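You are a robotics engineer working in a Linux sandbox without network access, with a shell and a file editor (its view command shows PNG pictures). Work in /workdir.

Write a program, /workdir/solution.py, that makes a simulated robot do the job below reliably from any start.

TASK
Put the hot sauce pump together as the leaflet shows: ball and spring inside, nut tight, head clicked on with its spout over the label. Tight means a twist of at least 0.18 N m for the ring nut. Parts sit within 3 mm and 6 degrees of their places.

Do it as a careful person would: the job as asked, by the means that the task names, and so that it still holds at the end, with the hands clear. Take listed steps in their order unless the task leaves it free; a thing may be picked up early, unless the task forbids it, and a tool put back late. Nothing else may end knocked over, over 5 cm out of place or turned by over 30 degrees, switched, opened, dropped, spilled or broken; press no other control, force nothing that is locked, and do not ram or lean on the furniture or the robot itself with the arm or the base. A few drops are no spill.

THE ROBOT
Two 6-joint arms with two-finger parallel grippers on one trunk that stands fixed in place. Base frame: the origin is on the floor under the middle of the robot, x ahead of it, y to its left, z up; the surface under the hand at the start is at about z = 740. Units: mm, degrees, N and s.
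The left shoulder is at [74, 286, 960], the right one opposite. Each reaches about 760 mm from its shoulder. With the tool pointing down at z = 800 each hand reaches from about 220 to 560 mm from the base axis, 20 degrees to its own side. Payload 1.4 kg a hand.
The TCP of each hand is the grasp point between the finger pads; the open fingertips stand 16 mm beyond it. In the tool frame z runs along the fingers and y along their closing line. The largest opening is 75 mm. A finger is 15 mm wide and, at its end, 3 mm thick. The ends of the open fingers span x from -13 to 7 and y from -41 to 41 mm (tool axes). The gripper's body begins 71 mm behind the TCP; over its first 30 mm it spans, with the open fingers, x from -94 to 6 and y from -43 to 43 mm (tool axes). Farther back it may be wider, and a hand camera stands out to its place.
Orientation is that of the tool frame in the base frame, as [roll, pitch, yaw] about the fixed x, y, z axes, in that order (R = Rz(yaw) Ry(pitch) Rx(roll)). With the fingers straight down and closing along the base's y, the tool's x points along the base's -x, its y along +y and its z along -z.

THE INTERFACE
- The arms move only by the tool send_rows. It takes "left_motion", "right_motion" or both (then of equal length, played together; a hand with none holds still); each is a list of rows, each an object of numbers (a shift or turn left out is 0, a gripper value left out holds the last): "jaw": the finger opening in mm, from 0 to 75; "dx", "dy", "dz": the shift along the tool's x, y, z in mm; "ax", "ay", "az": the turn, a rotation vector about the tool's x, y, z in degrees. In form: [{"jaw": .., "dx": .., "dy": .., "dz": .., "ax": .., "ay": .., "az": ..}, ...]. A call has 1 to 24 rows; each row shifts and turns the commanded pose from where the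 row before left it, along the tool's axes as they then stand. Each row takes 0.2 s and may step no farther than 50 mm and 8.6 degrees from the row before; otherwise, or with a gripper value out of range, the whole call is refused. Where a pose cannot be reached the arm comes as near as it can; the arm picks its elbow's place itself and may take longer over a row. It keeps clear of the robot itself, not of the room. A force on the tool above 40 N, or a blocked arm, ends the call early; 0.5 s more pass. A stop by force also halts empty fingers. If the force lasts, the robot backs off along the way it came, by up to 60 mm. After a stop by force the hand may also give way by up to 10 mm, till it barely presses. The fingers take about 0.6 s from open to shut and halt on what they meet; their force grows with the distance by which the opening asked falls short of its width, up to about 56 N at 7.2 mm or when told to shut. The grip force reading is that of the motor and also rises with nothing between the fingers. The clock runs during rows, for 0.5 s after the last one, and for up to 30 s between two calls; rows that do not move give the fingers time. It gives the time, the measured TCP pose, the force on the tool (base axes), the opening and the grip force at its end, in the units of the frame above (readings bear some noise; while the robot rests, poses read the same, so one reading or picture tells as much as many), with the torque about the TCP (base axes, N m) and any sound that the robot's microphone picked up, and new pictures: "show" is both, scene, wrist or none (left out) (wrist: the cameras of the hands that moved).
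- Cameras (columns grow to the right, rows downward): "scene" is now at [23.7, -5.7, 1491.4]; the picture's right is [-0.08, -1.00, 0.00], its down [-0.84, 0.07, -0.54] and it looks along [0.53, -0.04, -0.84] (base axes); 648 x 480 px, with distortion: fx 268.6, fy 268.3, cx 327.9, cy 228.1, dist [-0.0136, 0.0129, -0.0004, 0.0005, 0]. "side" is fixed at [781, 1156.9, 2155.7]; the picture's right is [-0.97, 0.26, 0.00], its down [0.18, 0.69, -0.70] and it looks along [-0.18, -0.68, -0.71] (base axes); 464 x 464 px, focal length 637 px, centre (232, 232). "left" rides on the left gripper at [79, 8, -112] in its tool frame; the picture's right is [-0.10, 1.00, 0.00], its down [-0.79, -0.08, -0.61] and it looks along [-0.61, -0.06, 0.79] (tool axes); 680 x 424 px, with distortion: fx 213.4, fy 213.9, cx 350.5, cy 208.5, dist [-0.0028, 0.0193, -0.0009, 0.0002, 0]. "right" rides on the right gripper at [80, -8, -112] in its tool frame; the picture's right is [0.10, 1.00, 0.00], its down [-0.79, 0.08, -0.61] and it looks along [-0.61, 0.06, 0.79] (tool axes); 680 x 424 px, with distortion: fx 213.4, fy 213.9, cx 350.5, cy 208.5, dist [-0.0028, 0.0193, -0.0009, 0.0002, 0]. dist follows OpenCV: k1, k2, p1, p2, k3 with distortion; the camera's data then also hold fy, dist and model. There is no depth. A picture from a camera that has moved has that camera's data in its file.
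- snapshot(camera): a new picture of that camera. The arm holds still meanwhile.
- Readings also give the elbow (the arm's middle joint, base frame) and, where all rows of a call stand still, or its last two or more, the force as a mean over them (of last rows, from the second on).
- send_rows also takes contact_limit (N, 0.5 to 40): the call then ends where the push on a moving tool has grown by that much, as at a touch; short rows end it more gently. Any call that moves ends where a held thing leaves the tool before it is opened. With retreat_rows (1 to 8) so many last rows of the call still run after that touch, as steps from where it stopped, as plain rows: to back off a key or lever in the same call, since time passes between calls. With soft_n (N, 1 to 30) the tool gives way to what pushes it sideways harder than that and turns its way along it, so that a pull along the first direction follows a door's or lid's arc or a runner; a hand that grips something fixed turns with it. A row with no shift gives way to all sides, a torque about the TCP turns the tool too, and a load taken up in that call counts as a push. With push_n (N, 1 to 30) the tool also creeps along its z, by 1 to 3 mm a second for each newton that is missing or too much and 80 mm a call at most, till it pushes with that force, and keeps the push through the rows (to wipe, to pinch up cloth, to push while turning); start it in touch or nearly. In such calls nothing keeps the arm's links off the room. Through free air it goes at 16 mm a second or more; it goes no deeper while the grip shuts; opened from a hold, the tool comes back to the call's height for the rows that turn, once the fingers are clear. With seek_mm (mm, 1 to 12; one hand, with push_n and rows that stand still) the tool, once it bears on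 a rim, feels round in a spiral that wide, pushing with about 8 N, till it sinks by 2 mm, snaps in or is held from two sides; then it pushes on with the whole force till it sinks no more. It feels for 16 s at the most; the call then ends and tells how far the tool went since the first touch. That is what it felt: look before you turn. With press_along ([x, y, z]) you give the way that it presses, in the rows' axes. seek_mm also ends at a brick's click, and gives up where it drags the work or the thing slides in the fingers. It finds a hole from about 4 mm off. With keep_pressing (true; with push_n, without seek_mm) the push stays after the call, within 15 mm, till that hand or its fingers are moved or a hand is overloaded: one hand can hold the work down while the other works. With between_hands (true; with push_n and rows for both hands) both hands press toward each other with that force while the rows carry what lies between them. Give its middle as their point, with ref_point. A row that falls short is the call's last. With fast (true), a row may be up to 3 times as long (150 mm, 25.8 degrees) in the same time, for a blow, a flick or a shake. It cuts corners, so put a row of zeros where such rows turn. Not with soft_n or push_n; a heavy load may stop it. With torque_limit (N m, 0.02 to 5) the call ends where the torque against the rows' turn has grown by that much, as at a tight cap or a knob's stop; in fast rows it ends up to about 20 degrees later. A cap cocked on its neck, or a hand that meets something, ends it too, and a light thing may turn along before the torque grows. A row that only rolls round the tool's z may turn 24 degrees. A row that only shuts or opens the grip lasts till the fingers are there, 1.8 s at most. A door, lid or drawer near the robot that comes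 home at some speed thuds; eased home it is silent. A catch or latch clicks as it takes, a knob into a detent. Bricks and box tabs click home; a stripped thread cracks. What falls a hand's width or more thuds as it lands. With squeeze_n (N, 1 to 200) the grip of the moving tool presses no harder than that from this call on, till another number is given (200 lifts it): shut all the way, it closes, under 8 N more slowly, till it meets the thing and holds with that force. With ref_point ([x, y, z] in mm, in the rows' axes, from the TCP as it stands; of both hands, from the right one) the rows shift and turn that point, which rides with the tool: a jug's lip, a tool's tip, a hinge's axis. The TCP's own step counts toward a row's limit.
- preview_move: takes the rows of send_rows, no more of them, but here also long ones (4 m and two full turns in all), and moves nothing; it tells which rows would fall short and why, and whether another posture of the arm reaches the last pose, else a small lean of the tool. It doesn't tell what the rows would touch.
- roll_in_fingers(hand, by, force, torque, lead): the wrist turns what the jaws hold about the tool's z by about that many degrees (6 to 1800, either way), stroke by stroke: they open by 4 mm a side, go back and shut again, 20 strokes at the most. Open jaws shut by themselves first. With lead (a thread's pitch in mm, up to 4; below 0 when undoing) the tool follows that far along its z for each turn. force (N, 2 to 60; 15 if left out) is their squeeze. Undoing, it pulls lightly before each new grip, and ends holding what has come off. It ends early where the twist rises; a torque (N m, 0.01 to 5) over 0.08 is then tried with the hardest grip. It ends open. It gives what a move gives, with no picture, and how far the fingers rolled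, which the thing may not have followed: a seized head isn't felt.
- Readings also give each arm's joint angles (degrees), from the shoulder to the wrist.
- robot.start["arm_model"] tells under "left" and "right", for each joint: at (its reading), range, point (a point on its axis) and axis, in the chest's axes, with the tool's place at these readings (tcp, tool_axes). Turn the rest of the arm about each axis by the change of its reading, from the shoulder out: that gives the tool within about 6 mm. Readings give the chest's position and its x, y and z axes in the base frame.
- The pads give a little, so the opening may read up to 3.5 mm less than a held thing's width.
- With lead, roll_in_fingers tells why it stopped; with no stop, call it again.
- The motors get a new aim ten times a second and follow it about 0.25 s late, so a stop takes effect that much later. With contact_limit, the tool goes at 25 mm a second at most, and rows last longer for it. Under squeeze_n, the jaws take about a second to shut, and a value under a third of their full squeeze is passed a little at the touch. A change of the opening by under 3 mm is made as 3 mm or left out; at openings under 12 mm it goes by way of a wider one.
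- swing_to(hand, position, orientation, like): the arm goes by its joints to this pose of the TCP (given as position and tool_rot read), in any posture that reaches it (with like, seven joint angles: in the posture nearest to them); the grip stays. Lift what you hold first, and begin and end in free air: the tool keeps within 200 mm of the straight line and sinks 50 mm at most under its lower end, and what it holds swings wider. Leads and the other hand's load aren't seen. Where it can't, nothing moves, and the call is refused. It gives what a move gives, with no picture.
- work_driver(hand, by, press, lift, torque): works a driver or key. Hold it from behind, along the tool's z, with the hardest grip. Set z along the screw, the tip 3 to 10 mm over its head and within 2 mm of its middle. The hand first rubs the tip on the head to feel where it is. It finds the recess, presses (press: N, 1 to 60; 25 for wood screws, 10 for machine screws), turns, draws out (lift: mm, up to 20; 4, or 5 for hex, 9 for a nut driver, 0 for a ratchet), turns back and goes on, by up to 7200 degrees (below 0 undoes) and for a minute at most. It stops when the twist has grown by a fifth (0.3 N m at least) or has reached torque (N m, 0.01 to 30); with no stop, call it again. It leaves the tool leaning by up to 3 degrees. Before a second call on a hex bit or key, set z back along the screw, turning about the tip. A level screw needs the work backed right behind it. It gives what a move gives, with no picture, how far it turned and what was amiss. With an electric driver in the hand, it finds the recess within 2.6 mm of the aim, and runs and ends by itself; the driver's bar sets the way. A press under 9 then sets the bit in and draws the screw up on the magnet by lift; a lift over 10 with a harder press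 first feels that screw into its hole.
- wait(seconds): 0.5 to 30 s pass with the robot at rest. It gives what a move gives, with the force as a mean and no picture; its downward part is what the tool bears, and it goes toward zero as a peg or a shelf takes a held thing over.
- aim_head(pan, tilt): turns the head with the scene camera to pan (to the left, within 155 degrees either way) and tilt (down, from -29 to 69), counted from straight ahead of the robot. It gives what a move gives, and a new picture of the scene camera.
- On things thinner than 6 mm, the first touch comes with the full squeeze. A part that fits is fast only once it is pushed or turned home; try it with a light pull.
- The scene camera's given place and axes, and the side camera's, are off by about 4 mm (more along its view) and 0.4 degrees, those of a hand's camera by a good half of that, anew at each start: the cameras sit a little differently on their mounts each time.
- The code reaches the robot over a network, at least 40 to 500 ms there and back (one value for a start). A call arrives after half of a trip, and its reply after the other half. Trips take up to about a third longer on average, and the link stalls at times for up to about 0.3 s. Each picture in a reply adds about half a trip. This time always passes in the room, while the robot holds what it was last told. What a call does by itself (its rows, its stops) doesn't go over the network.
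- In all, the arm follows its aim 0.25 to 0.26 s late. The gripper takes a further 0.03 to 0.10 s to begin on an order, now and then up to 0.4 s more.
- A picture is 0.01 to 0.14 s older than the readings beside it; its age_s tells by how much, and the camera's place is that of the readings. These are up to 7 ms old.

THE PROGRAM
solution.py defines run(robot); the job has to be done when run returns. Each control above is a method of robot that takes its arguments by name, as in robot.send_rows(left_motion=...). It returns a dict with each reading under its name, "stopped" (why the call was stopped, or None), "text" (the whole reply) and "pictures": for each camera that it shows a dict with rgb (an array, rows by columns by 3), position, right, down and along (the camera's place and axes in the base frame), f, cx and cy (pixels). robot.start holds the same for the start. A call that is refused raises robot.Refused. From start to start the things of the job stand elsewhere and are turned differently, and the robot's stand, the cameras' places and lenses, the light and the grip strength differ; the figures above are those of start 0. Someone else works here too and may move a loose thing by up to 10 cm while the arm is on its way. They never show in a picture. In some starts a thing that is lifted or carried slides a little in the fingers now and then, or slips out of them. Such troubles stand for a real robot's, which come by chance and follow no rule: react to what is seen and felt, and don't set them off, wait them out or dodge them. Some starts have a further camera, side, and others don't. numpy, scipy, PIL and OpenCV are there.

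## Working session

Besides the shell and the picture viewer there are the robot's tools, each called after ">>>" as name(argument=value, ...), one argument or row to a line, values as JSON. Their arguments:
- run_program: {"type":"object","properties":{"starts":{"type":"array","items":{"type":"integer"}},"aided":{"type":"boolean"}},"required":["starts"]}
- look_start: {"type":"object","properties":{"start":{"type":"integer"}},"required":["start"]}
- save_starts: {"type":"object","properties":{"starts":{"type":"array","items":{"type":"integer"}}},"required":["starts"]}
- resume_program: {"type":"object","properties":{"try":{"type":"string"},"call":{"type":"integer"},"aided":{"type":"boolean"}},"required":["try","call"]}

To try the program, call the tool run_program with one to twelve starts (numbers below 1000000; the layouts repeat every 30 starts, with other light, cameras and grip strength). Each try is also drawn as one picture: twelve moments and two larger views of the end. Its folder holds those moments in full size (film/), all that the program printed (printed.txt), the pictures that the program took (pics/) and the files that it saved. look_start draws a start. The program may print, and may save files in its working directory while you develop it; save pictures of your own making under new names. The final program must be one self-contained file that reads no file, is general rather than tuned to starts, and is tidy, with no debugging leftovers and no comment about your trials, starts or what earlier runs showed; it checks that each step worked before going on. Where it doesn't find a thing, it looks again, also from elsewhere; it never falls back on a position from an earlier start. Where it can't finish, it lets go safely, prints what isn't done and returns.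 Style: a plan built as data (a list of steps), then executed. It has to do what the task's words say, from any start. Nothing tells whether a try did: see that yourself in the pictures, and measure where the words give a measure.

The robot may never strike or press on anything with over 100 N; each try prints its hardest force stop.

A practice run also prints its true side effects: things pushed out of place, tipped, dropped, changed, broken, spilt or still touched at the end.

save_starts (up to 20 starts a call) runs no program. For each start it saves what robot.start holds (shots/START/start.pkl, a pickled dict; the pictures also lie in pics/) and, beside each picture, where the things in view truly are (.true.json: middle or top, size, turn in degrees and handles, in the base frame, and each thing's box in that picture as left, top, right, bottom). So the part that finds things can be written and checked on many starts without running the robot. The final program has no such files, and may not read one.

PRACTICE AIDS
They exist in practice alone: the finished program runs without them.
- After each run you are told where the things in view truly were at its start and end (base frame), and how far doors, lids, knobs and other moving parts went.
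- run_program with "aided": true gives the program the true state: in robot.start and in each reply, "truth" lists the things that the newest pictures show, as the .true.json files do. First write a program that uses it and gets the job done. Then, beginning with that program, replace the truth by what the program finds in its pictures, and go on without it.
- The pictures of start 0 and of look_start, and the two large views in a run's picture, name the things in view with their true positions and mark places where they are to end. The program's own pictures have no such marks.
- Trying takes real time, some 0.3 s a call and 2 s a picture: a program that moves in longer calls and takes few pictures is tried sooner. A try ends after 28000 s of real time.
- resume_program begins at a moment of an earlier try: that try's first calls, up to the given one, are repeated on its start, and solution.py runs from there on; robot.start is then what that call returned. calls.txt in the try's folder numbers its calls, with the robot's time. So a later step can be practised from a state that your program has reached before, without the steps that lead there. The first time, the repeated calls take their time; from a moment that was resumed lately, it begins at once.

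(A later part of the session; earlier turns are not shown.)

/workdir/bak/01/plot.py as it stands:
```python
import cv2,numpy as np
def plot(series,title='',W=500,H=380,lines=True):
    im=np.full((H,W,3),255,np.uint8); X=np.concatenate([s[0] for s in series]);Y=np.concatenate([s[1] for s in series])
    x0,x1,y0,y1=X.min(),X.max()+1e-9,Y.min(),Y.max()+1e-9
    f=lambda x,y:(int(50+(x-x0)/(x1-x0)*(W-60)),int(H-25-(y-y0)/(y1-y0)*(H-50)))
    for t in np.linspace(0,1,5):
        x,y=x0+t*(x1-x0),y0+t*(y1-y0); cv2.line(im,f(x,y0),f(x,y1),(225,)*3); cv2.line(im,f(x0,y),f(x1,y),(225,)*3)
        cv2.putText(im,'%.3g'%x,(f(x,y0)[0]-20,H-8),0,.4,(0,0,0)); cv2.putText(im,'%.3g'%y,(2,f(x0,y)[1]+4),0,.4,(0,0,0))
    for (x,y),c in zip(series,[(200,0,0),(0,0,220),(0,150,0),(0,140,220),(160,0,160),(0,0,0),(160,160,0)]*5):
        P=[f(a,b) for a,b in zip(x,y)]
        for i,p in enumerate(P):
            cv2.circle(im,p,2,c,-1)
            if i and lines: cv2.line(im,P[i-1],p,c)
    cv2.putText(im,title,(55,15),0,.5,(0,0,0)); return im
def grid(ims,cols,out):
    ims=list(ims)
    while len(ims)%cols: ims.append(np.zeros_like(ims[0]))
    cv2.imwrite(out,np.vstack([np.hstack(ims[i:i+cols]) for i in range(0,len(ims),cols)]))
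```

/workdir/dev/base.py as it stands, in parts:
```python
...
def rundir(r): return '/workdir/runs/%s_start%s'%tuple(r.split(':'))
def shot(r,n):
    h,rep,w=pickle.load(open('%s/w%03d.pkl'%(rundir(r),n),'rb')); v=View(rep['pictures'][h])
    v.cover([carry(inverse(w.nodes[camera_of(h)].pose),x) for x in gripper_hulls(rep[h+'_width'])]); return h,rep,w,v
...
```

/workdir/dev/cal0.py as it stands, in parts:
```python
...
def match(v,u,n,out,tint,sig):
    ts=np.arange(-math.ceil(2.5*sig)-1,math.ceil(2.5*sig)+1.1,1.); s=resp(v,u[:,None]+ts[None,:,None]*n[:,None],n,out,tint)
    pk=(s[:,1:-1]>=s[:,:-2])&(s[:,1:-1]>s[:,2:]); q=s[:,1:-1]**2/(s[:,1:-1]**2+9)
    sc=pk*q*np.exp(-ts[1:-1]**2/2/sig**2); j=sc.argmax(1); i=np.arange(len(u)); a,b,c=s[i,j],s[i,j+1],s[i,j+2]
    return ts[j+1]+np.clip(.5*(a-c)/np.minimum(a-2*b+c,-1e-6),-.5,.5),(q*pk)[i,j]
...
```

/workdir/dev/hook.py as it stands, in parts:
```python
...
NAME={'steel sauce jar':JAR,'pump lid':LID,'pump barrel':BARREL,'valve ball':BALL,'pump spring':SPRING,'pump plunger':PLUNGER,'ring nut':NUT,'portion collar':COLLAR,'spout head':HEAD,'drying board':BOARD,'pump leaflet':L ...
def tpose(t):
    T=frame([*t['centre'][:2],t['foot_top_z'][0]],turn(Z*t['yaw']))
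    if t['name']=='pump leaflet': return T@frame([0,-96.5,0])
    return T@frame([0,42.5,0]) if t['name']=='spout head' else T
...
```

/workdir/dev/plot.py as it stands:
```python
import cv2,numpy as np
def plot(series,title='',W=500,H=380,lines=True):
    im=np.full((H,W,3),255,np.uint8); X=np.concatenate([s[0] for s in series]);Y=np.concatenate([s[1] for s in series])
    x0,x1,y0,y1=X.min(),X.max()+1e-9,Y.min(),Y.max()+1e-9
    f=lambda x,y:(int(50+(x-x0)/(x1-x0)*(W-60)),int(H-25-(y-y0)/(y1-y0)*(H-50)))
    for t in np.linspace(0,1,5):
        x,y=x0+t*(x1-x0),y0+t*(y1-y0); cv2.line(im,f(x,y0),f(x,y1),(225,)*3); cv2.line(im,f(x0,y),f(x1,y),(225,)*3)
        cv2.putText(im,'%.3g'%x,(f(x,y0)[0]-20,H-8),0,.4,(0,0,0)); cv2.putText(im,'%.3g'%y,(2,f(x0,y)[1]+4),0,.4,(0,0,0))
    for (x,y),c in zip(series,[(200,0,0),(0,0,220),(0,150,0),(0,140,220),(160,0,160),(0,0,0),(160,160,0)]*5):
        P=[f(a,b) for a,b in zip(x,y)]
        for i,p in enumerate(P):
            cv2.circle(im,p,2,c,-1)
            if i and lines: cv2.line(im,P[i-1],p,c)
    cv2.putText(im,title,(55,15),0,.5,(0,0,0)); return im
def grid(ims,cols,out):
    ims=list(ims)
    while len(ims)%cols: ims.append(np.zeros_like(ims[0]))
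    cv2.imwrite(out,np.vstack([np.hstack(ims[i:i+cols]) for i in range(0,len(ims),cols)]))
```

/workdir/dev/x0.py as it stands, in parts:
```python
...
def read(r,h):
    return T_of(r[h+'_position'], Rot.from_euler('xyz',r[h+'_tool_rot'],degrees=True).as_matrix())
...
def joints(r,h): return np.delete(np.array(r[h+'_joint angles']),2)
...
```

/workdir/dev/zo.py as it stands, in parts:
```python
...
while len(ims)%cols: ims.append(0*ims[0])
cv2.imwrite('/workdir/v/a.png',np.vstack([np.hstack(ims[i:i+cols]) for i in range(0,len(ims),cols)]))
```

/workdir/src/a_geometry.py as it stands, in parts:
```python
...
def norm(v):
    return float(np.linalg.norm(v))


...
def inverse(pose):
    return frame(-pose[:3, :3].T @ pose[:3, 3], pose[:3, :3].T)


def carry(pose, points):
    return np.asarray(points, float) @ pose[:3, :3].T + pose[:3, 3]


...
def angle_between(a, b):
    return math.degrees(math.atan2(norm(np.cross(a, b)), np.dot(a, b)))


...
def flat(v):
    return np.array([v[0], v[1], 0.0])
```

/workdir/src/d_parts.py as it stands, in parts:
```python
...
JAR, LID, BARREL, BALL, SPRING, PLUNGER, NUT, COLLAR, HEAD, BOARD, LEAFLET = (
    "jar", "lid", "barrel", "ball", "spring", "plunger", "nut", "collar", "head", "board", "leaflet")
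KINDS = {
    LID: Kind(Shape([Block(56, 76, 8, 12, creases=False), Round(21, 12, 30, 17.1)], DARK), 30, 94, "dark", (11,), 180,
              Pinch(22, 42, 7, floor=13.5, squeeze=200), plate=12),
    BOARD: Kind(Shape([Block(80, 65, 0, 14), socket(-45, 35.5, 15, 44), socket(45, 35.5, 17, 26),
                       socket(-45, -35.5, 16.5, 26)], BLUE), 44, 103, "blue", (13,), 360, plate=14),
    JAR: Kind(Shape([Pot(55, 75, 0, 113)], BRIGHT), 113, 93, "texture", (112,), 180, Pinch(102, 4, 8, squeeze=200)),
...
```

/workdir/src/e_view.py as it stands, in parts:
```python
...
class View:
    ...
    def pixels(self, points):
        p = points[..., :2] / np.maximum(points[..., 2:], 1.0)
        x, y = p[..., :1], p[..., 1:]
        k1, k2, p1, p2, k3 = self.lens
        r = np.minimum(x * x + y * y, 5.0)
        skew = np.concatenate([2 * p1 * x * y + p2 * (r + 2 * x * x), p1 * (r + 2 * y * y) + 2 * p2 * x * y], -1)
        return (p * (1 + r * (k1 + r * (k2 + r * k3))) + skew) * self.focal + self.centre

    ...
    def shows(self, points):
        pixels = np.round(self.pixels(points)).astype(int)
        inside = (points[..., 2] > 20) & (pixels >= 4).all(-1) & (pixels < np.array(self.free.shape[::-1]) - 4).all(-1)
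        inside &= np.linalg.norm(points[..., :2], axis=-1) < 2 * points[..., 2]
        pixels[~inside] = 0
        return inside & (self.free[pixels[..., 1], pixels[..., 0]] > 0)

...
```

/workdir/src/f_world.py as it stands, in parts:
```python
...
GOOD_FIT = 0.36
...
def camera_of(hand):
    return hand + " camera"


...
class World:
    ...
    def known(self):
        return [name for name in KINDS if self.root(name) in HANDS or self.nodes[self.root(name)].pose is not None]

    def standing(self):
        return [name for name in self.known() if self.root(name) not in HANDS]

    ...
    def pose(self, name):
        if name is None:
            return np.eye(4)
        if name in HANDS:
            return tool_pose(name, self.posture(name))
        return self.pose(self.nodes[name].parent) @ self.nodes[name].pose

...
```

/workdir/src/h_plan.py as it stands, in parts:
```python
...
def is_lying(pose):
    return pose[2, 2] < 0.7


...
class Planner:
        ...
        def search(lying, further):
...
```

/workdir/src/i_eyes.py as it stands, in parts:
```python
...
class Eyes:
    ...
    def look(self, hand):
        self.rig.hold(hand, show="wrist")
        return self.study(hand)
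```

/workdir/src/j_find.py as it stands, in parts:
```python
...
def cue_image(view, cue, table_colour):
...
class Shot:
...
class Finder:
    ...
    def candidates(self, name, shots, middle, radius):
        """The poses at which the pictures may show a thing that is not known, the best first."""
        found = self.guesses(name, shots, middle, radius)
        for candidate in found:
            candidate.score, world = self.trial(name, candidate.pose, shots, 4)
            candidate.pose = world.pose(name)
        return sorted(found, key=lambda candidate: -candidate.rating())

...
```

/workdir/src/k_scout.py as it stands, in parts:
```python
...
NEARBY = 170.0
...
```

View /workdir/runs/033_start77/film.png

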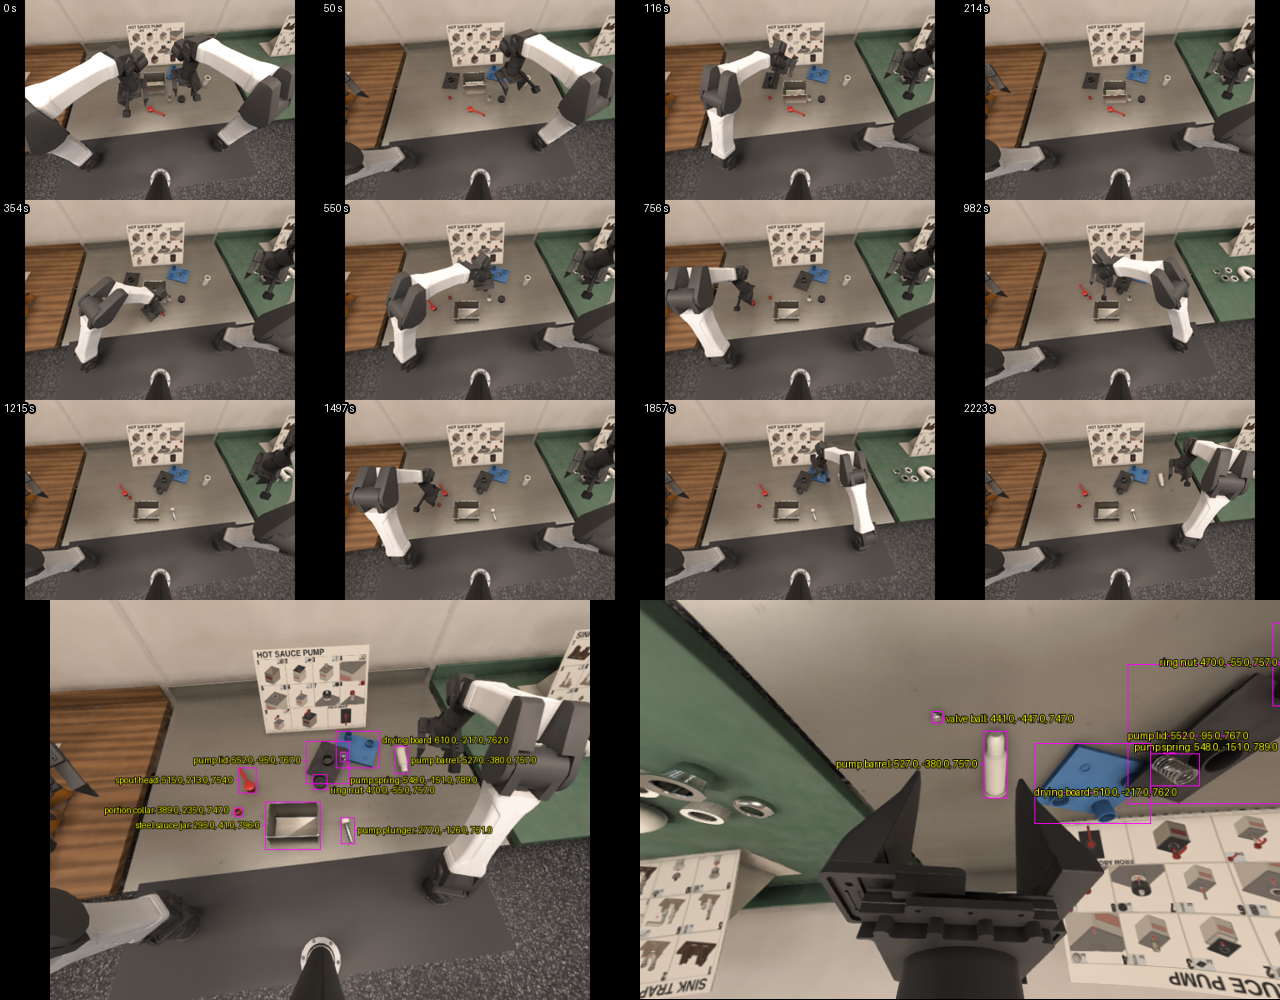

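```bash
cd /workdir; grep -n "found ball" runs/033_start87/out.txt | cut -c1-260;  grep -n "ball 0" runs/033_start87/out.txt | head -20 | cut -c1-140; grep -n "found barrel" runs/033_start77/out.txt | cut -c1-330; grep -n "found spring" runs/033_start83/out.txt | tail -5| cut -c1-330; cat dev/fall.sh; cat dev/fd.py
```

```text
28:  [26 72s] found ball [(387 385 740 m0.38 s0.69), (315 516 740 m0.37 s0.36), (302 -85 752 m0.48 s0.32), (316 -39 752 m0.38 s0.29)]
511:  [637 1861s] found ball [(421 414 740 m0.44 s0.61)]
546:  [670 1952s] found ball [(468 439 740 m0.46 s0.63)]
78:    pic 41 r head 0.80 collar 0.78 ball 0.61
92:      shifted ball 0.26->0.79 [-1.62 -3.09  3.11  0.    0.15 -0.21]
93:    pic 48 l jar 0.77 head 0.88 collar 0.80 ball 0.79
95:    pic 50 l jar 0.80 head 0.90 collar 0.93 ball 0.73
97:    pic 52 r head 0.82 ball 0.66
109:    pic 58 l jar 0.74 head 0.92 collar 0.63 ball 0.71
110:      shifted ball 0.58->0.68 [ 0.72  0.59  4.16  0.    0.13 -0.18]
111:    pic 59 l head 0.87 collar 0.86 ball 0.68
113:    pic 61 l jar 0.85 head 0.90 collar 0.93 ball 0.81
115:    pic 63 r head 0.82 ball 0.72
119:    pic 64 l lid 0.73 jar 0.71 head 0.95 ball 0.76
120:    pic 65 l lid 0.74 jar 0.67 head 0.96 ball 0.75
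121:    pic 66 l lid 0.76 head 0.96 ball 0.82
124:    pic 67 l lid 0.78 jar 0.70 head 0.86 collar 0.83 ball 0.72
154:      shifted ball 0.34->0.58 [ 3.37 -1.25  4.59  0.01  0.76 -1.03]
155:    pic 83 l head 0.85 collar 0.92 ball 0.58
156:    pic 84 l head 0.86 collar 0.92 ball 0.51
157:    pic 85 l head 0.81 collar 0.92 ball 0.46
159:    pic 86 l head 0.82 collar 0.90 ball 0.48
163:      shifted ball 0.15->0.60 [ 4.29  0.54 -0.8  -0.1   0.13 -0.07]
34:  [43 136s] found barrel [(486 -383 739 m0.54 s0.70), (601 -222 753 m0.61 s0.18), (535 -369 740 m0.45 s0.20), (482 -354 754 m0.32 s0.22 L), (520 -461 754 m0.33 s0.21 L), (448 -391 754 m0.32 s0.19 L)]
374:  [531 1658s] found barrel [(546 -299 768 m0.43 s0.57 L), (549 -301 768 m0.43 s0.54 L), (607 -242 768 m0.42 s0.22 L), (634 -228 753 m0.50 s0.19), (481 -123 740 m0.39 s0.16), (553 -300 740 m0.22 s0.18), (463 -93 740 m0.38 s0.12), (544 -207 753 m0.20 s0.17), (505 -129 740 m0.22 s0.16), (565 -108 740 m0.19 s0.11)]
393:  [554 1730s] found barrel [(462 -112 754 m0.41 s0.20 L), (490 -375 740 m0.47 s0.16), (550 -161 754 m0.38 s0.18 L), (517 -387 740 m0.25 s0.21), (523 -138 740 m0.40 s0.15), (490 -120 740 m0.33 s0.17), (559 -366 740 m0.38 s0.15), (540 -338 754 m0.38 s0.12 L)]
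398:  [558 1750s] found barrel [(468 -115 754 m0.44 s0.21 L), (487 -375 740 m0.45 s0.15), (567 -154 754 m0.41 s0.14 L), (490 -120 740 m0.27 s0.17), (562 -413 754 m0.37 s0.14 L), (523 -138 740 m0.41 s0.13), (586 -372 740 m0.36 s0.13), (514 -366 740 m0.19 s0.18), (544 -150 740 m0.18 s0.14)]
417:  [576 1806s] found barrel [(468 -115 754 m0.44 s0.21 L), (700 -222 740 m0.23 s0.22), (487 -375 740 m0.46 s0.16), (532 -6 754 m0.43 s0.16 L), (553 -153 740 m0.42 s0.15), (631 -210 753 m0.28 s0.18), (535 -450 740 m0.61 s0.08), (562 -410 754 m0.42 s0.11 L), (493 -123 740 m0.24 s0.15), (247 -78 740 m0.22 s0.15)]
422:  [580 1830s] found barrel [(468 -115 754 m0.44 s0.21 L), (532 -6 754 m0.43 s0.17 L), (553 -153 740 m0.43 s0.16), (438 -58 754 m0.41 s0.16 L), (226 -6 740 m0.23 s0.20), (487 -375 740 m0.46 s0.13), (628 -210 753 m0.29 s0.16), (535 -447 740 m0.63 s0.08), (493 -123 740 m0.24 s0.17), (247 -81 740 m0.23 s0.15)]
490:  [618 1931s] found spring [(487 -126 764 m0.74 s0.43 L), (502 -163 764 m0.74 s0.30 L), (416 59 740 m0.36 s0.34), (420 113 740 m0.40 s0.32), (418 75 740 m0.36 s0.30), (490 -144 753 m0.50 s0.25), (506 -129 764 m0.65 s0.15 L)]
507:  [637 2006s] found spring [(496 -159 764 m0.74 s0.42 L), (490 -120 764 m0.74 s0.40 L), (418 36 740 m0.46 s0.27), (495 -151 752 m0.55 s0.25), (503 -124 764 m0.65 s0.21 L)]
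512:  [641 2025s] found spring [(496 -159 764 m0.73 s0.38 L), (492 -118 764 m0.73 s0.33 L), (497 -149 753 m0.59 s0.31), (417 46 740 m0.46 s0.31), (506 -123 764 m0.65 s0.12 L)]
532:  [659 2078s] found spring [(491 -120 764 m0.73 s0.38 L), (497 -159 764 m0.73 s0.34 L), (222 -600 740 m0.38 s0.41), (486 -158 764 m0.65 s0.27 L), (495 -149 753 m0.54 s0.30), (421 42 740 m0.50 s0.30), (420 81 740 m0.37 s0.28), (410 246 739 m0.51 s0.23), (415 123 740 m0.35 s0.24)]
537:  [663 2097s] found spring [(491 -120 764 m0.73 s0.38 L), (497 -157 764 m0.73 s0.32 L), (498 -148 752 m0.55 s0.33), (420 58 740 m0.49 s0.33), (486 -158 764 m0.65 s0.24 L), (409 244 739 m0.50 s0.25), (417 82 740 m0.36 s0.26)]
cd /workdir; S=${S:-"0 1 2 3 4 5 6 7 8 9 10 11 12 13 14 15 020:4 020:0"}; echo $S | tr ' ' '\n' | OMP_NUM_THREADS=1 xargs -P2 -I{} python dev/fd.py {} "$@" > v/f.txt 2>&1; sort -s -k1,1V v/f.txt | cut -c1-${W:-170}
exec(open('/workdir/dev/base.py').read())
class FakeRobot:
    Refused=Exception
    def __init__(s,st): s.start=st
def truth_of(s):
    log,tr=survey_of(s); return log,{NAME.get(k,k):v for k,v in tr.items()}
def aligned(W,tr):
    ns=[n for n in (LID,BOARD,JAR,NUT,HEAD,COLLAR) if n in W.known() and n in tr and norm(W.pose(n)[:2,3]-tpose(tr[n])[:2,3])<40]
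    if len(ns)<3: return np.eye(4)
    a=np.array([W.pose(n)[:3,3] for n in ns]); b=np.array([tpose(tr[n])[:3,3] for n in ns]); p,q=a-a.mean(0),b-b.mean(0)
    R=turn(Z*math.degrees(math.atan2(np.cross(p,q)[:,2].sum(),(p*q).sum()))); return frame(b.mean(0)-R@a.mean(0),R)
def err(W,n,t,A):
    T=A@W.pose(n); 
    if t['tilt']: return carry(T,Z*KINDS[n].height/2)[:2]-t['centre'][:2],angle_between(T[:3,2],Z)-t['tilt']
    g=gap(T,tpose(t)); return g[:3],(wrap(g[5],KINDS[n].symmetry) if KINDS[n].symmetry else angle_between(T[:3,2],Z))
def load(s):
    if ':' in str(s):
        P=[pickle.load(open('%s/w%03d.pkl'%(rundir(s),n),'rb')) for n in range(1,13)]; tr={}
        for h,rep,_ in P: tr.update({NAME.get(t['name'],t['name']):t for t in rep.get('truth',[])})
        w=Worker.__new__(Worker); w.world=P[0][2]; w.rig=Rig.__new__(Rig); w.rig.world=w.world; w.rig.sounds=''; e=w.eyes=Eyes.__new__(Eyes); e.rig,e.world,e.finger_fits,e.open_view=w.rig,w.world,dict.fromkeys(HANDS,0),{}
        w.planner=Planner(w.world); log=[None]+[p[:2] for p in P]
    else: log,tr=truth_of(int(s)); w=Worker(FakeRobot(log[0]))
    shots=[]
    for h,r in log[1:]:
        w.rig.take(r); shots.append(Shot(h,w.world.joints[h],w.eyes.develop(h)))
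    return w,shots,tr
if __name__=='__main__':
  V=[a[1:] for a in sys.argv if a[0]=='-']
  for s in [a for a in sys.argv[1:] if a[0]!='-']:
    w,shots,tr=load(s); F=Finder(w.world); rep={}; doubt={}
    for n in KINDS:
        if n==LEAFLET:
            for g in F.guesses(LEAFLET,shots,TABLE*Z,math.inf)[:1]: w.world.put(LEAFLET,g.pose,ON_TABLE)
            continue
        f=F.candidates(n,shots,TABLE*Z,math.inf); A=aligned(w.world,tr)
        rep[n]=' '.join('[%s%.2f %.2f%s]'%('*' if n in tr and norm(carry(A@x.pose,Z*KINDS[n].height/2)[:2]-(tr[n]['centre'][:2] if n!=HEAD else tpose(tr[n])[:2,3]))<20 else '',x.match,x.score,'L'*int(is_lying(x.pose))) for x in f)
        doubt[n]=not f or f[0].score<SURE_FIT or any(distinct(n,f[0].pose,o.pose) for o in f if o.rating()>f[0].rating()-.12)
        if f and f[0].score>GOOD_FIT+.05: F.accept(n,f[0].pose,shots)
    A=aligned(w.world,tr)
    for n in KINDS:
        if n not in tr: continue
        if n in w.world.known():
            e,a=err(w.world,n,tr[n],A); bad=norm(e)>(7 if n!=LEAFLET else 25) or abs(a)>6
        else: e,a,bad='NOT FOUND',0,True
        if bad or n in V or 'v' in V or doubt.get(n): print(s,'!!' if bad else '  ','??' if doubt.get(n) else '  ',n,np.round(e) if bad and n in w.world.known() else e if bad else '','%.1f'%a if bad else '',rep.get(n,''),flush=True)
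    v=F.label_vote(shots)*(1 if abs(wrap(gap(w.world.pose(JAR),tpose(tr[JAR]))[5]))<90 else -1)
    if v<.15: print(s,'   label vote %.2f'%v)
```

```bash
cd /workdir; cat > dev/look.py <<'P'
# look.py run:start x y z half n... : crops round a true place (via the world's camera estimate)
exec(open('/workdir/dev/base.py').read())
p=np.array(list(map(float,sys.argv[2:5]))); half=float(sys.argv[5]); ims=[]
for n in map(int,sys.argv[6:]):
    h,rep,w,v=shot(sys.argv[1],n); a=carry(inverse(w.pose(camera_of(h))),p)
    if not v.shows(a[None])[0]: continue
    c=v.pixels(a); k=120/(half*213/a[2]); M=np.array([[-k,0,120+k*c[0]],[0,-k,120+k*c[1]]])
    row=[cv2.warpAffine(x,M,(240,240),flags=cv2.INTER_CUBIC) for x in ((255*(v.colour[:,:,::-1]/255.)**.75).astype(np.uint8),np.dstack([255*cue_image(v,'texture',1)]*3).astype(np.uint8))]
    im=np.vstack(row); cv2.putText(im,'%d %s %d'%(n,h[0],norm(a)),(3,14),0,.5,(0,255,255)); ims.append(im)
while len(ims)%8 and len(ims)>8: ims.append(0*ims[0])
cv2.imwrite('/workdir/v/a.png',np.vstack([np.hstack(ims[i:i+8]) for i in range(0,len(ims),8)]))
P
python dev/look.py 033:87 510 -325 761 70 $(seq 1 16)
```

```text
(no output)
```

View /workdir/v/a.png

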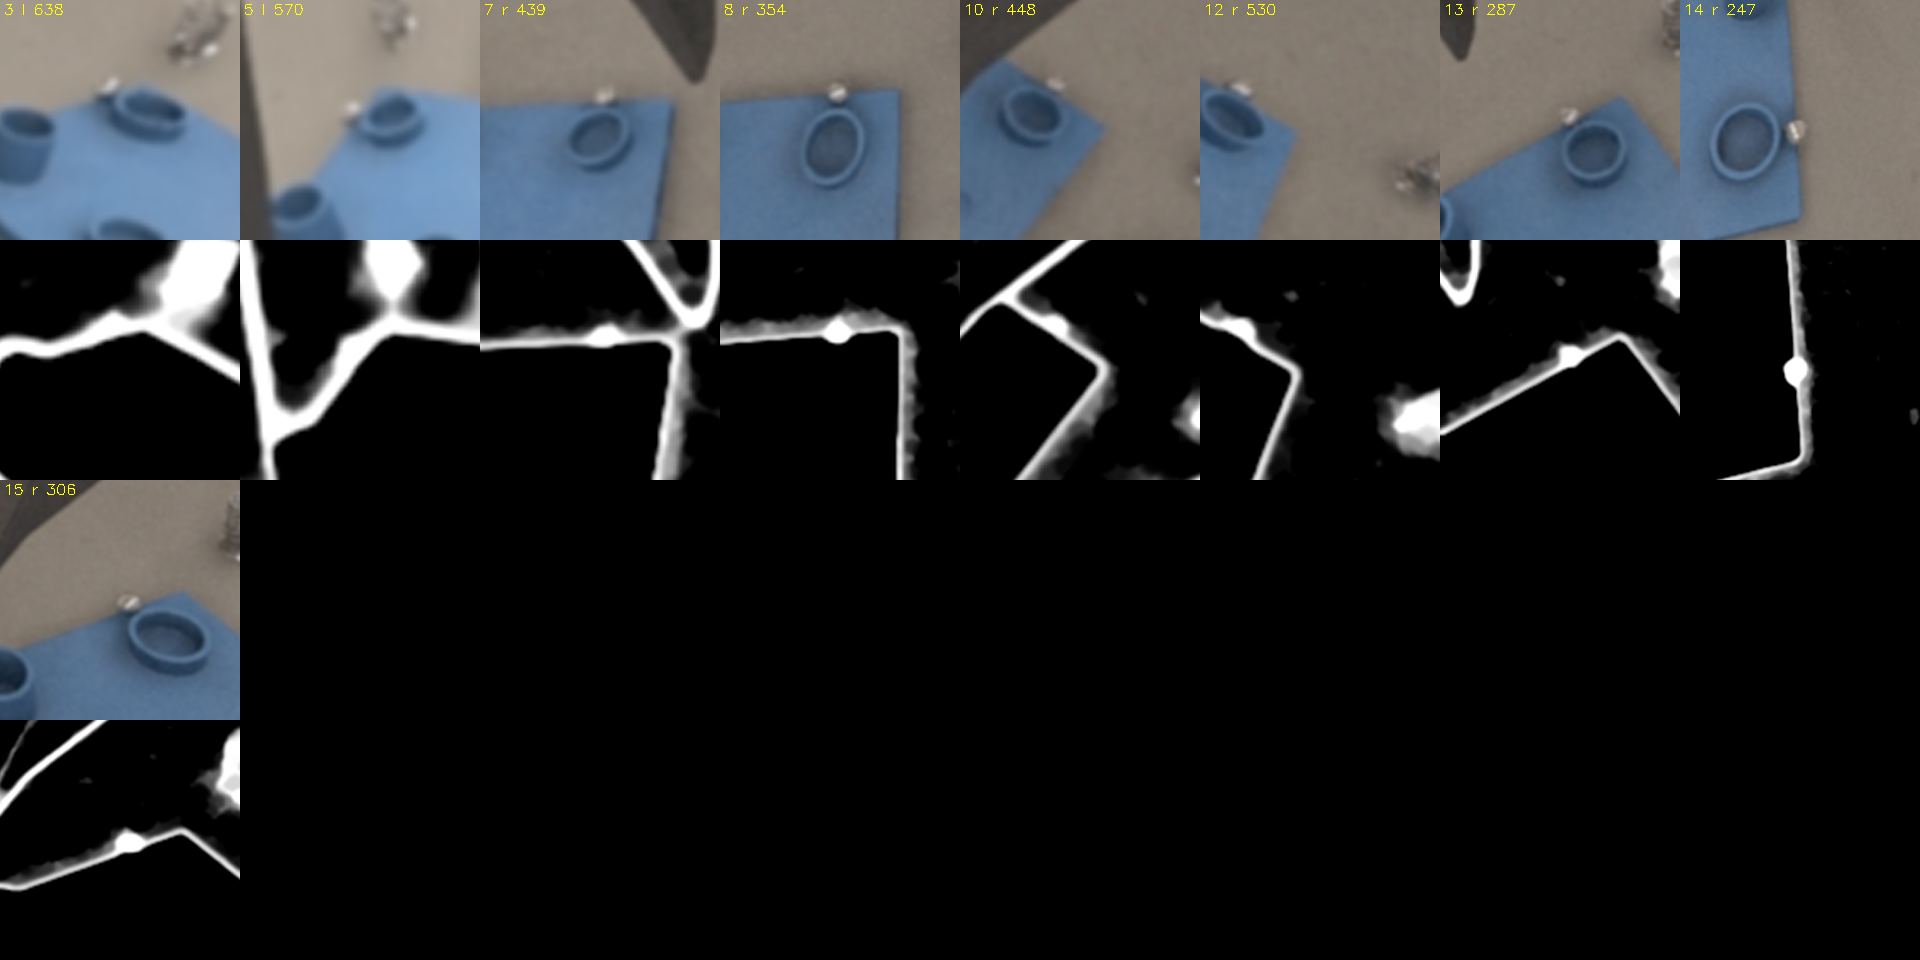

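```bash
cd /workdir; cat > dev/ep.py <<'P'
# search episodes from the logs: (run, name, pics, first of its search?)
exec(open('/workdir/dev/base.py').read())
import re
def episodes(run):
    out=[]; pics=[]; last=None; stage=0
    for l in open(rundir(run)+'/out.txt'):
        m=re.match(r' +pic (\d+)',l); f=re.search(r'\] found (\w+) (.*)',l)
        if m: pics.append(int(m.group(1)))
        elif f:
            if pics[0]>1 :
                if last!=f.group(1): stage=0; pics=pics[-5:]
                stage+=1; last=f.group(1)
                if stage<=2 and len(pics)<=9: out.append((run,last,list(pics),f.group(2)))
        elif 'shifted' not in l and 'label vote' not in l: pics=[]; last=None
        if f and pics[0]==1: pics=[1]
    return out
def truth_at(run,pics):
    tr={}
    for n in pics: tr.update({NAME.get(t['name'],t['name']):t for t in pickle.load(open('%s/w%03d.pkl'%(rundir(run),n),'rb'))[1].get('truth',[])})
    return tr
def load(run,pics):
    shots=[]
    for n in pics:
        h,rep,w,v=shot(run,n); shots.append(Shot(h,w.joints[h],v))
    return w,shots,truth_at(run,pics)
def true_middle(w,tr,name):
    """the true middle in the world's gauge"""
    ns=[n for n in w.standing() if n in tr and n!=LEAFLET and not is_lying(w.pose(n)) and tr[n]['tilt']<3]; p=np.array(tr[name]['centre'],float)
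    d=[(w.pose(n)[:3,3]-tpose(tr[n])[:3,3],1/(60+norm(tpose(tr[n])[:2,3]-p[:2]))**2) for n in ns]; d=[x for x in d if norm(x[0])<45]
    return p+(flat(sum(a*b for a,b in d)/sum(b for a,b in d)) if d else 0)
def middle(name,pose): return carry(pose,KINDS[name].height/2*Z+(-42.5*Y if name==HEAD else 0))
if __name__=='__main__' and sys.argv[0].endswith('ep.py'):
    E=[]
    for d in sorted(glob.glob('/workdir/runs/02[679]_*')+glob.glob('/workdir/runs/03*_*')):
        run='%s:%s'%(d[14:17],d.split('start')[1])
        if os.path.exists(d+'/out.txt'):
            try: E+=[e for e in episodes(run) if e[1] in truth_at(run,e[2])]
            except Exception as x: print(run,x)
    pickle.dump(E,open('/workdir/dev/ep.pkl','wb')); import collections; print(len(E),collections.Counter(e[1] for e in E))
P
cat > dev/ef.py <<'P'
# ef.py part k n : run the finder on episodes
__name__='x'; exec(open('/workdir/dev/ep.py').read())
E=pickle.load(open('/workdir/dev/ep.pkl','rb')); want=sys.argv[1].split(','); k,N=int(sys.argv[2]),int(sys.argv[3])
for i,(run,name,pics,old) in list(enumerate(E))[k::N]:
    if name not in want and want!=['all'] and str(i) not in want: continue
    w,shots,tr=load(run,pics); t=tr[name]; p=true_middle(w,tr,name); t0=time.time()
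    if name in w.known(): continue
    f=Finder(w).candidates(name,shots,p+(40,30,0),NEARBY)
    def good(c):
        tilt=angle_between(c.pose[:3,2],Z); tt_=t['tilt']
        if name in (SPRING,COLLAR): tilt,tt_=min(tilt,180-tilt),min(tt_,180-tt_)
        return norm(middle(name,c.pose)-p)<14 and (name==BALL or abs(tilt-tt_)<25)
    ok=bool(f) and good(f[0]) and f[0].score>GOOD_FIT+.05
    print(i,'ok ' if ok else 'BAD',run,name,'n%d'%len(pics),'tilt',t['tilt'],'%.0fs'%(time.time()-t0),' '.join('[%s%.2f %.2f%s]'%('*'*good(c),c.match,c.score,'L'*int(is_lying(c.pose))) for c in f[:4]),flush=True)
P
cat > dev/ef.sh <<'P'
cd /workdir; export OMP_NUM_THREADS=1 OPENBLAS_NUM_THREADS=1; (python dev/ef.py $1 0 2 > v/e0.txt 2>&1 & python dev/ef.py $1 1 2 > v/e1.txt 2>&1; wait); cat v/e0.txt v/e1.txt | sort -n > v/${2:-e}.txt; grep -c ' ok ' v/${2:-e}.txt; grep -v ' ok ' v/${2:-e}.txt | cut -c1-150
P
python dev/ep.py; time bash dev/ef.sh all base
```

```text
176 Counter({'spring': 40, 'lid': 26, 'head': 26, 'plunger': 18, 'nut': 15, 'collar': 15, 'barrel': 14, 'ball': 13, 'jar': 9})
136
0 BAD 026:31 nut n5 tilt 0 0s [0.34 0.25]
1 BAD 026:31 nut n9 tilt 0 1s [0.29 0.17]
42 BAD 029:54 plunger n5 tilt 95 2s [*0.71 0.33L] [*0.67 0.28L] [0.55 0.21] [0.25 0.26]
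51 BAD 031:82 head n5 tilt 0 1s [0.64 0.80] [0.48 0.44]
54 BAD 031:86 nut n5 tilt 0 1s [0.35 0.18]
55 BAD 031:86 nut n9 tilt 0 1s [0.25 0.17] [0.25 0.15]
56 BAD 032:82 head n5 tilt 0 1s [0.64 0.79] [0.48 0.44]
57 BAD 032:82 head n5 tilt 177 2s [0.39 0.46] [0.37 0.37] [0.29 0.31] [0.38 0.27]
58 BAD 032:82 head n9 tilt 177 3s [0.45 0.54] [0.41 0.30] [0.39 0.29] [0.31 0.27]
59 BAD 032:82 head n5 tilt 177 2s [0.65 0.49] [0.43 0.34]
60 BAD 032:82 head n9 tilt 177 2s [0.59 0.49] [0.43 0.50] [0.44 0.31]
61 BAD 032:82 head n5 tilt 177 2s [0.66 0.48] [0.48 0.47] [0.44 0.34]
62 BAD 032:82 head n9 tilt 177 2s [0.60 0.50] [0.44 0.49] [0.45 0.31]
63 BAD 032:82 head n5 tilt 177 2s [0.67 0.48] [0.48 0.48] [0.45 0.36]
64 BAD 032:82 head n9 tilt 177 2s [0.60 0.50] [0.44 0.50] [0.45 0.32]
65 BAD 032:82 head n5 tilt 177 2s [0.66 0.50] [0.44 0.34]
66 BAD 032:82 head n9 tilt 177 2s [0.61 0.52] [0.46 0.52] [0.46 0.31]
67 BAD 032:82 head n5 tilt 177 2s [0.66 0.50] [0.52 0.49] [0.45 0.35]
68 BAD 032:82 head n9 tilt 177 2s [0.47 0.52] [0.60 0.46] [0.45 0.30]
69 BAD 032:82 head n5 tilt 177 2s [0.65 0.50] [0.50 0.49] [0.44 0.34]
70 BAD 032:82 head n9 tilt 177 2s [0.60 0.52] [0.47 0.52] [0.45 0.31]
71 BAD 033:77 lid n5 tilt 10 2s [0.69 0.33] [0.50 0.23] [0.56 0.20] [0.51 0.11]
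72 BAD 033:77 lid n9 tilt 10 2s [*0.68 0.26] [0.54 0.22] [0.53 0.21] [0.51 0.17]
76 BAD 033:77 nut n5 tilt 164 2s [0.48 0.36] [0.41 0.26] [0.38 0.18] [0.38 0.18]
77 BAD 033:77 nut n9 tilt 164 2s [0.49 0.35] [0.44 0.20] [0.41 0.16] [0.35 0.14]
86 BAD 033:77 barrel n5 tilt 87 4s [0.47 0.15] [0.64 0.10] [0.25 0.18] [0.37 0.15L]
87 BAD 033:77 barrel n9 tilt 87 6s [0.36 0.18L] [0.45 0.15] [0.36 0.15L] [0.19 0.17]
88 BAD 033:77 spring n5 tilt 10 1s [0.43 0.49] [0.48 0.45L] [0.49 0.39L] [0.49 0.36L]
89 BAD 033:77 spring n9 tilt 10 2s [0.46 0.42L] [0.46 0.40L] [0.43 0.40] [0.43 0.32L]
90 BAD 033:77 spring n5 tilt 10 1s [0.41 0.48] [0.47 0.38L] [0.43 0.39L] [0.47 0.37L]
91 BAD 033:77 spring n9 tilt 10 2s [0.39 0.51] [0.46 0.40L] [0.46 0.39L] [0.42 0.34L]
98 BAD 033:83 head n5 tilt 177 1s [0.71 0.58]
101 BAD 033:83 nut n5 tilt 180 0s [0.85 0.65]
115 BAD 033:83 spring n9 tilt 90 1s [*0.74 0.37L] [*0.74 0.37L] [0.56 0.22] [*0.66 0.17L]
117 BAD 033:83 spring n9 tilt 90 1s [*0.73 0.38L] [*0.73 0.36L] [0.59 0.28] [*0.65 0.12L]
123 BAD 033:87 head n5 tilt 177 2s [0.68 0.41] [0.45 0.25] [0.45 0.16]
124 BAD 033:87 head n9 tilt 177 3s [0.69 0.41] [0.45 0.22] [0.45 0.21] [0.45 0.20]
137 BAD 033:87 barrel n5 tilt 87 2s [*0.41 0.32L] [0.31 0.32L] [*0.38 0.27L] [0.39 0.23]
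145 BAD 033:87 ball n5 tilt 0 0s [0.26 0.33] [0.32 0.21]
146 BAD 033:87 ball n5 tilt 0 0s 
real	2m25.856s
user	4m39.082s
sys	0m1.197s
```

```bash
cd /workdir && ls && wc -l src/* && cat build.sh && ls dev bak
```

```text
bak
build.sh
dev
pics
runs
shots
solution.py
src
start0
tab.py
v
    92 src/a_geometry.py
   259 src/b_solids.py
   132 src/c_kinematics.py
    67 src/d_parts.py
   201 src/e_view.py
   178 src/f_world.py
   140 src/g_rig.py
   375 src/h_plan.py
    70 src/i_eyes.py
   219 src/j_find.py
   173 src/k_scout.py
   248 src/l_handling.py
   287 src/m_assembly.py
    58 src/n_main.py
  2499 total
#!/bin/bash
# build.sh [dev files...]
cd /workdir; cat src/*.py "$@" > solution.py; python - <<'P'
s=open('/workdir/solution.py').read().rstrip('\n')+'\n'; open('/workdir/solution.py','w').write(s); compile(s,'solution.py','exec'); print(len(s.splitlines()),'lines')
P
bak:
01
02
03
04
05
06
07
08

dev:
ba.py
base.py
bl.py
bl2.py
bl3.py
cal0.py
cfg.py
cr.py
crops.py
cs.py
d1.py
d2.py
d3.py
dims.py
dims2.py
drop.py
ds.py
ds_ball.pkl
ds_barrel.pkl
ds_collar.pkl
ds_head.pkl
ds_nut.pkl
ds_plunger.pkl
ds_spring.pkl
e4.py
ed.py
ef.py
ef.sh
ep.pkl
ep.py
err.pkl
errfit.py
fall.sh
fd.py
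fingers.py
h1.py
hc.py
hc2.py
hc3.py
hd.py
hook.py
hook2.py
ht.py
ih.py
jar1.py
kinfit.py
lg.sh
lib.py
look.py
m1.py
m2.py
mc.pkl
mc.py
mc2.py
mc3.py
mcbad.pkl
meas.py
meas2.py
mos.py
ov.py
pall.sh
pd.py
pl.py
plot.py
q1.py
r.py
res.sh
rp.py
s1.py
s2.py
sl.py
sm.sh
spr.py
stiff.py
sv.py
t1.py
top.py
tp.py
tr.py
tv.py
why.py
wy.py
x0.py
x1.py
x2.py
zo.py
```

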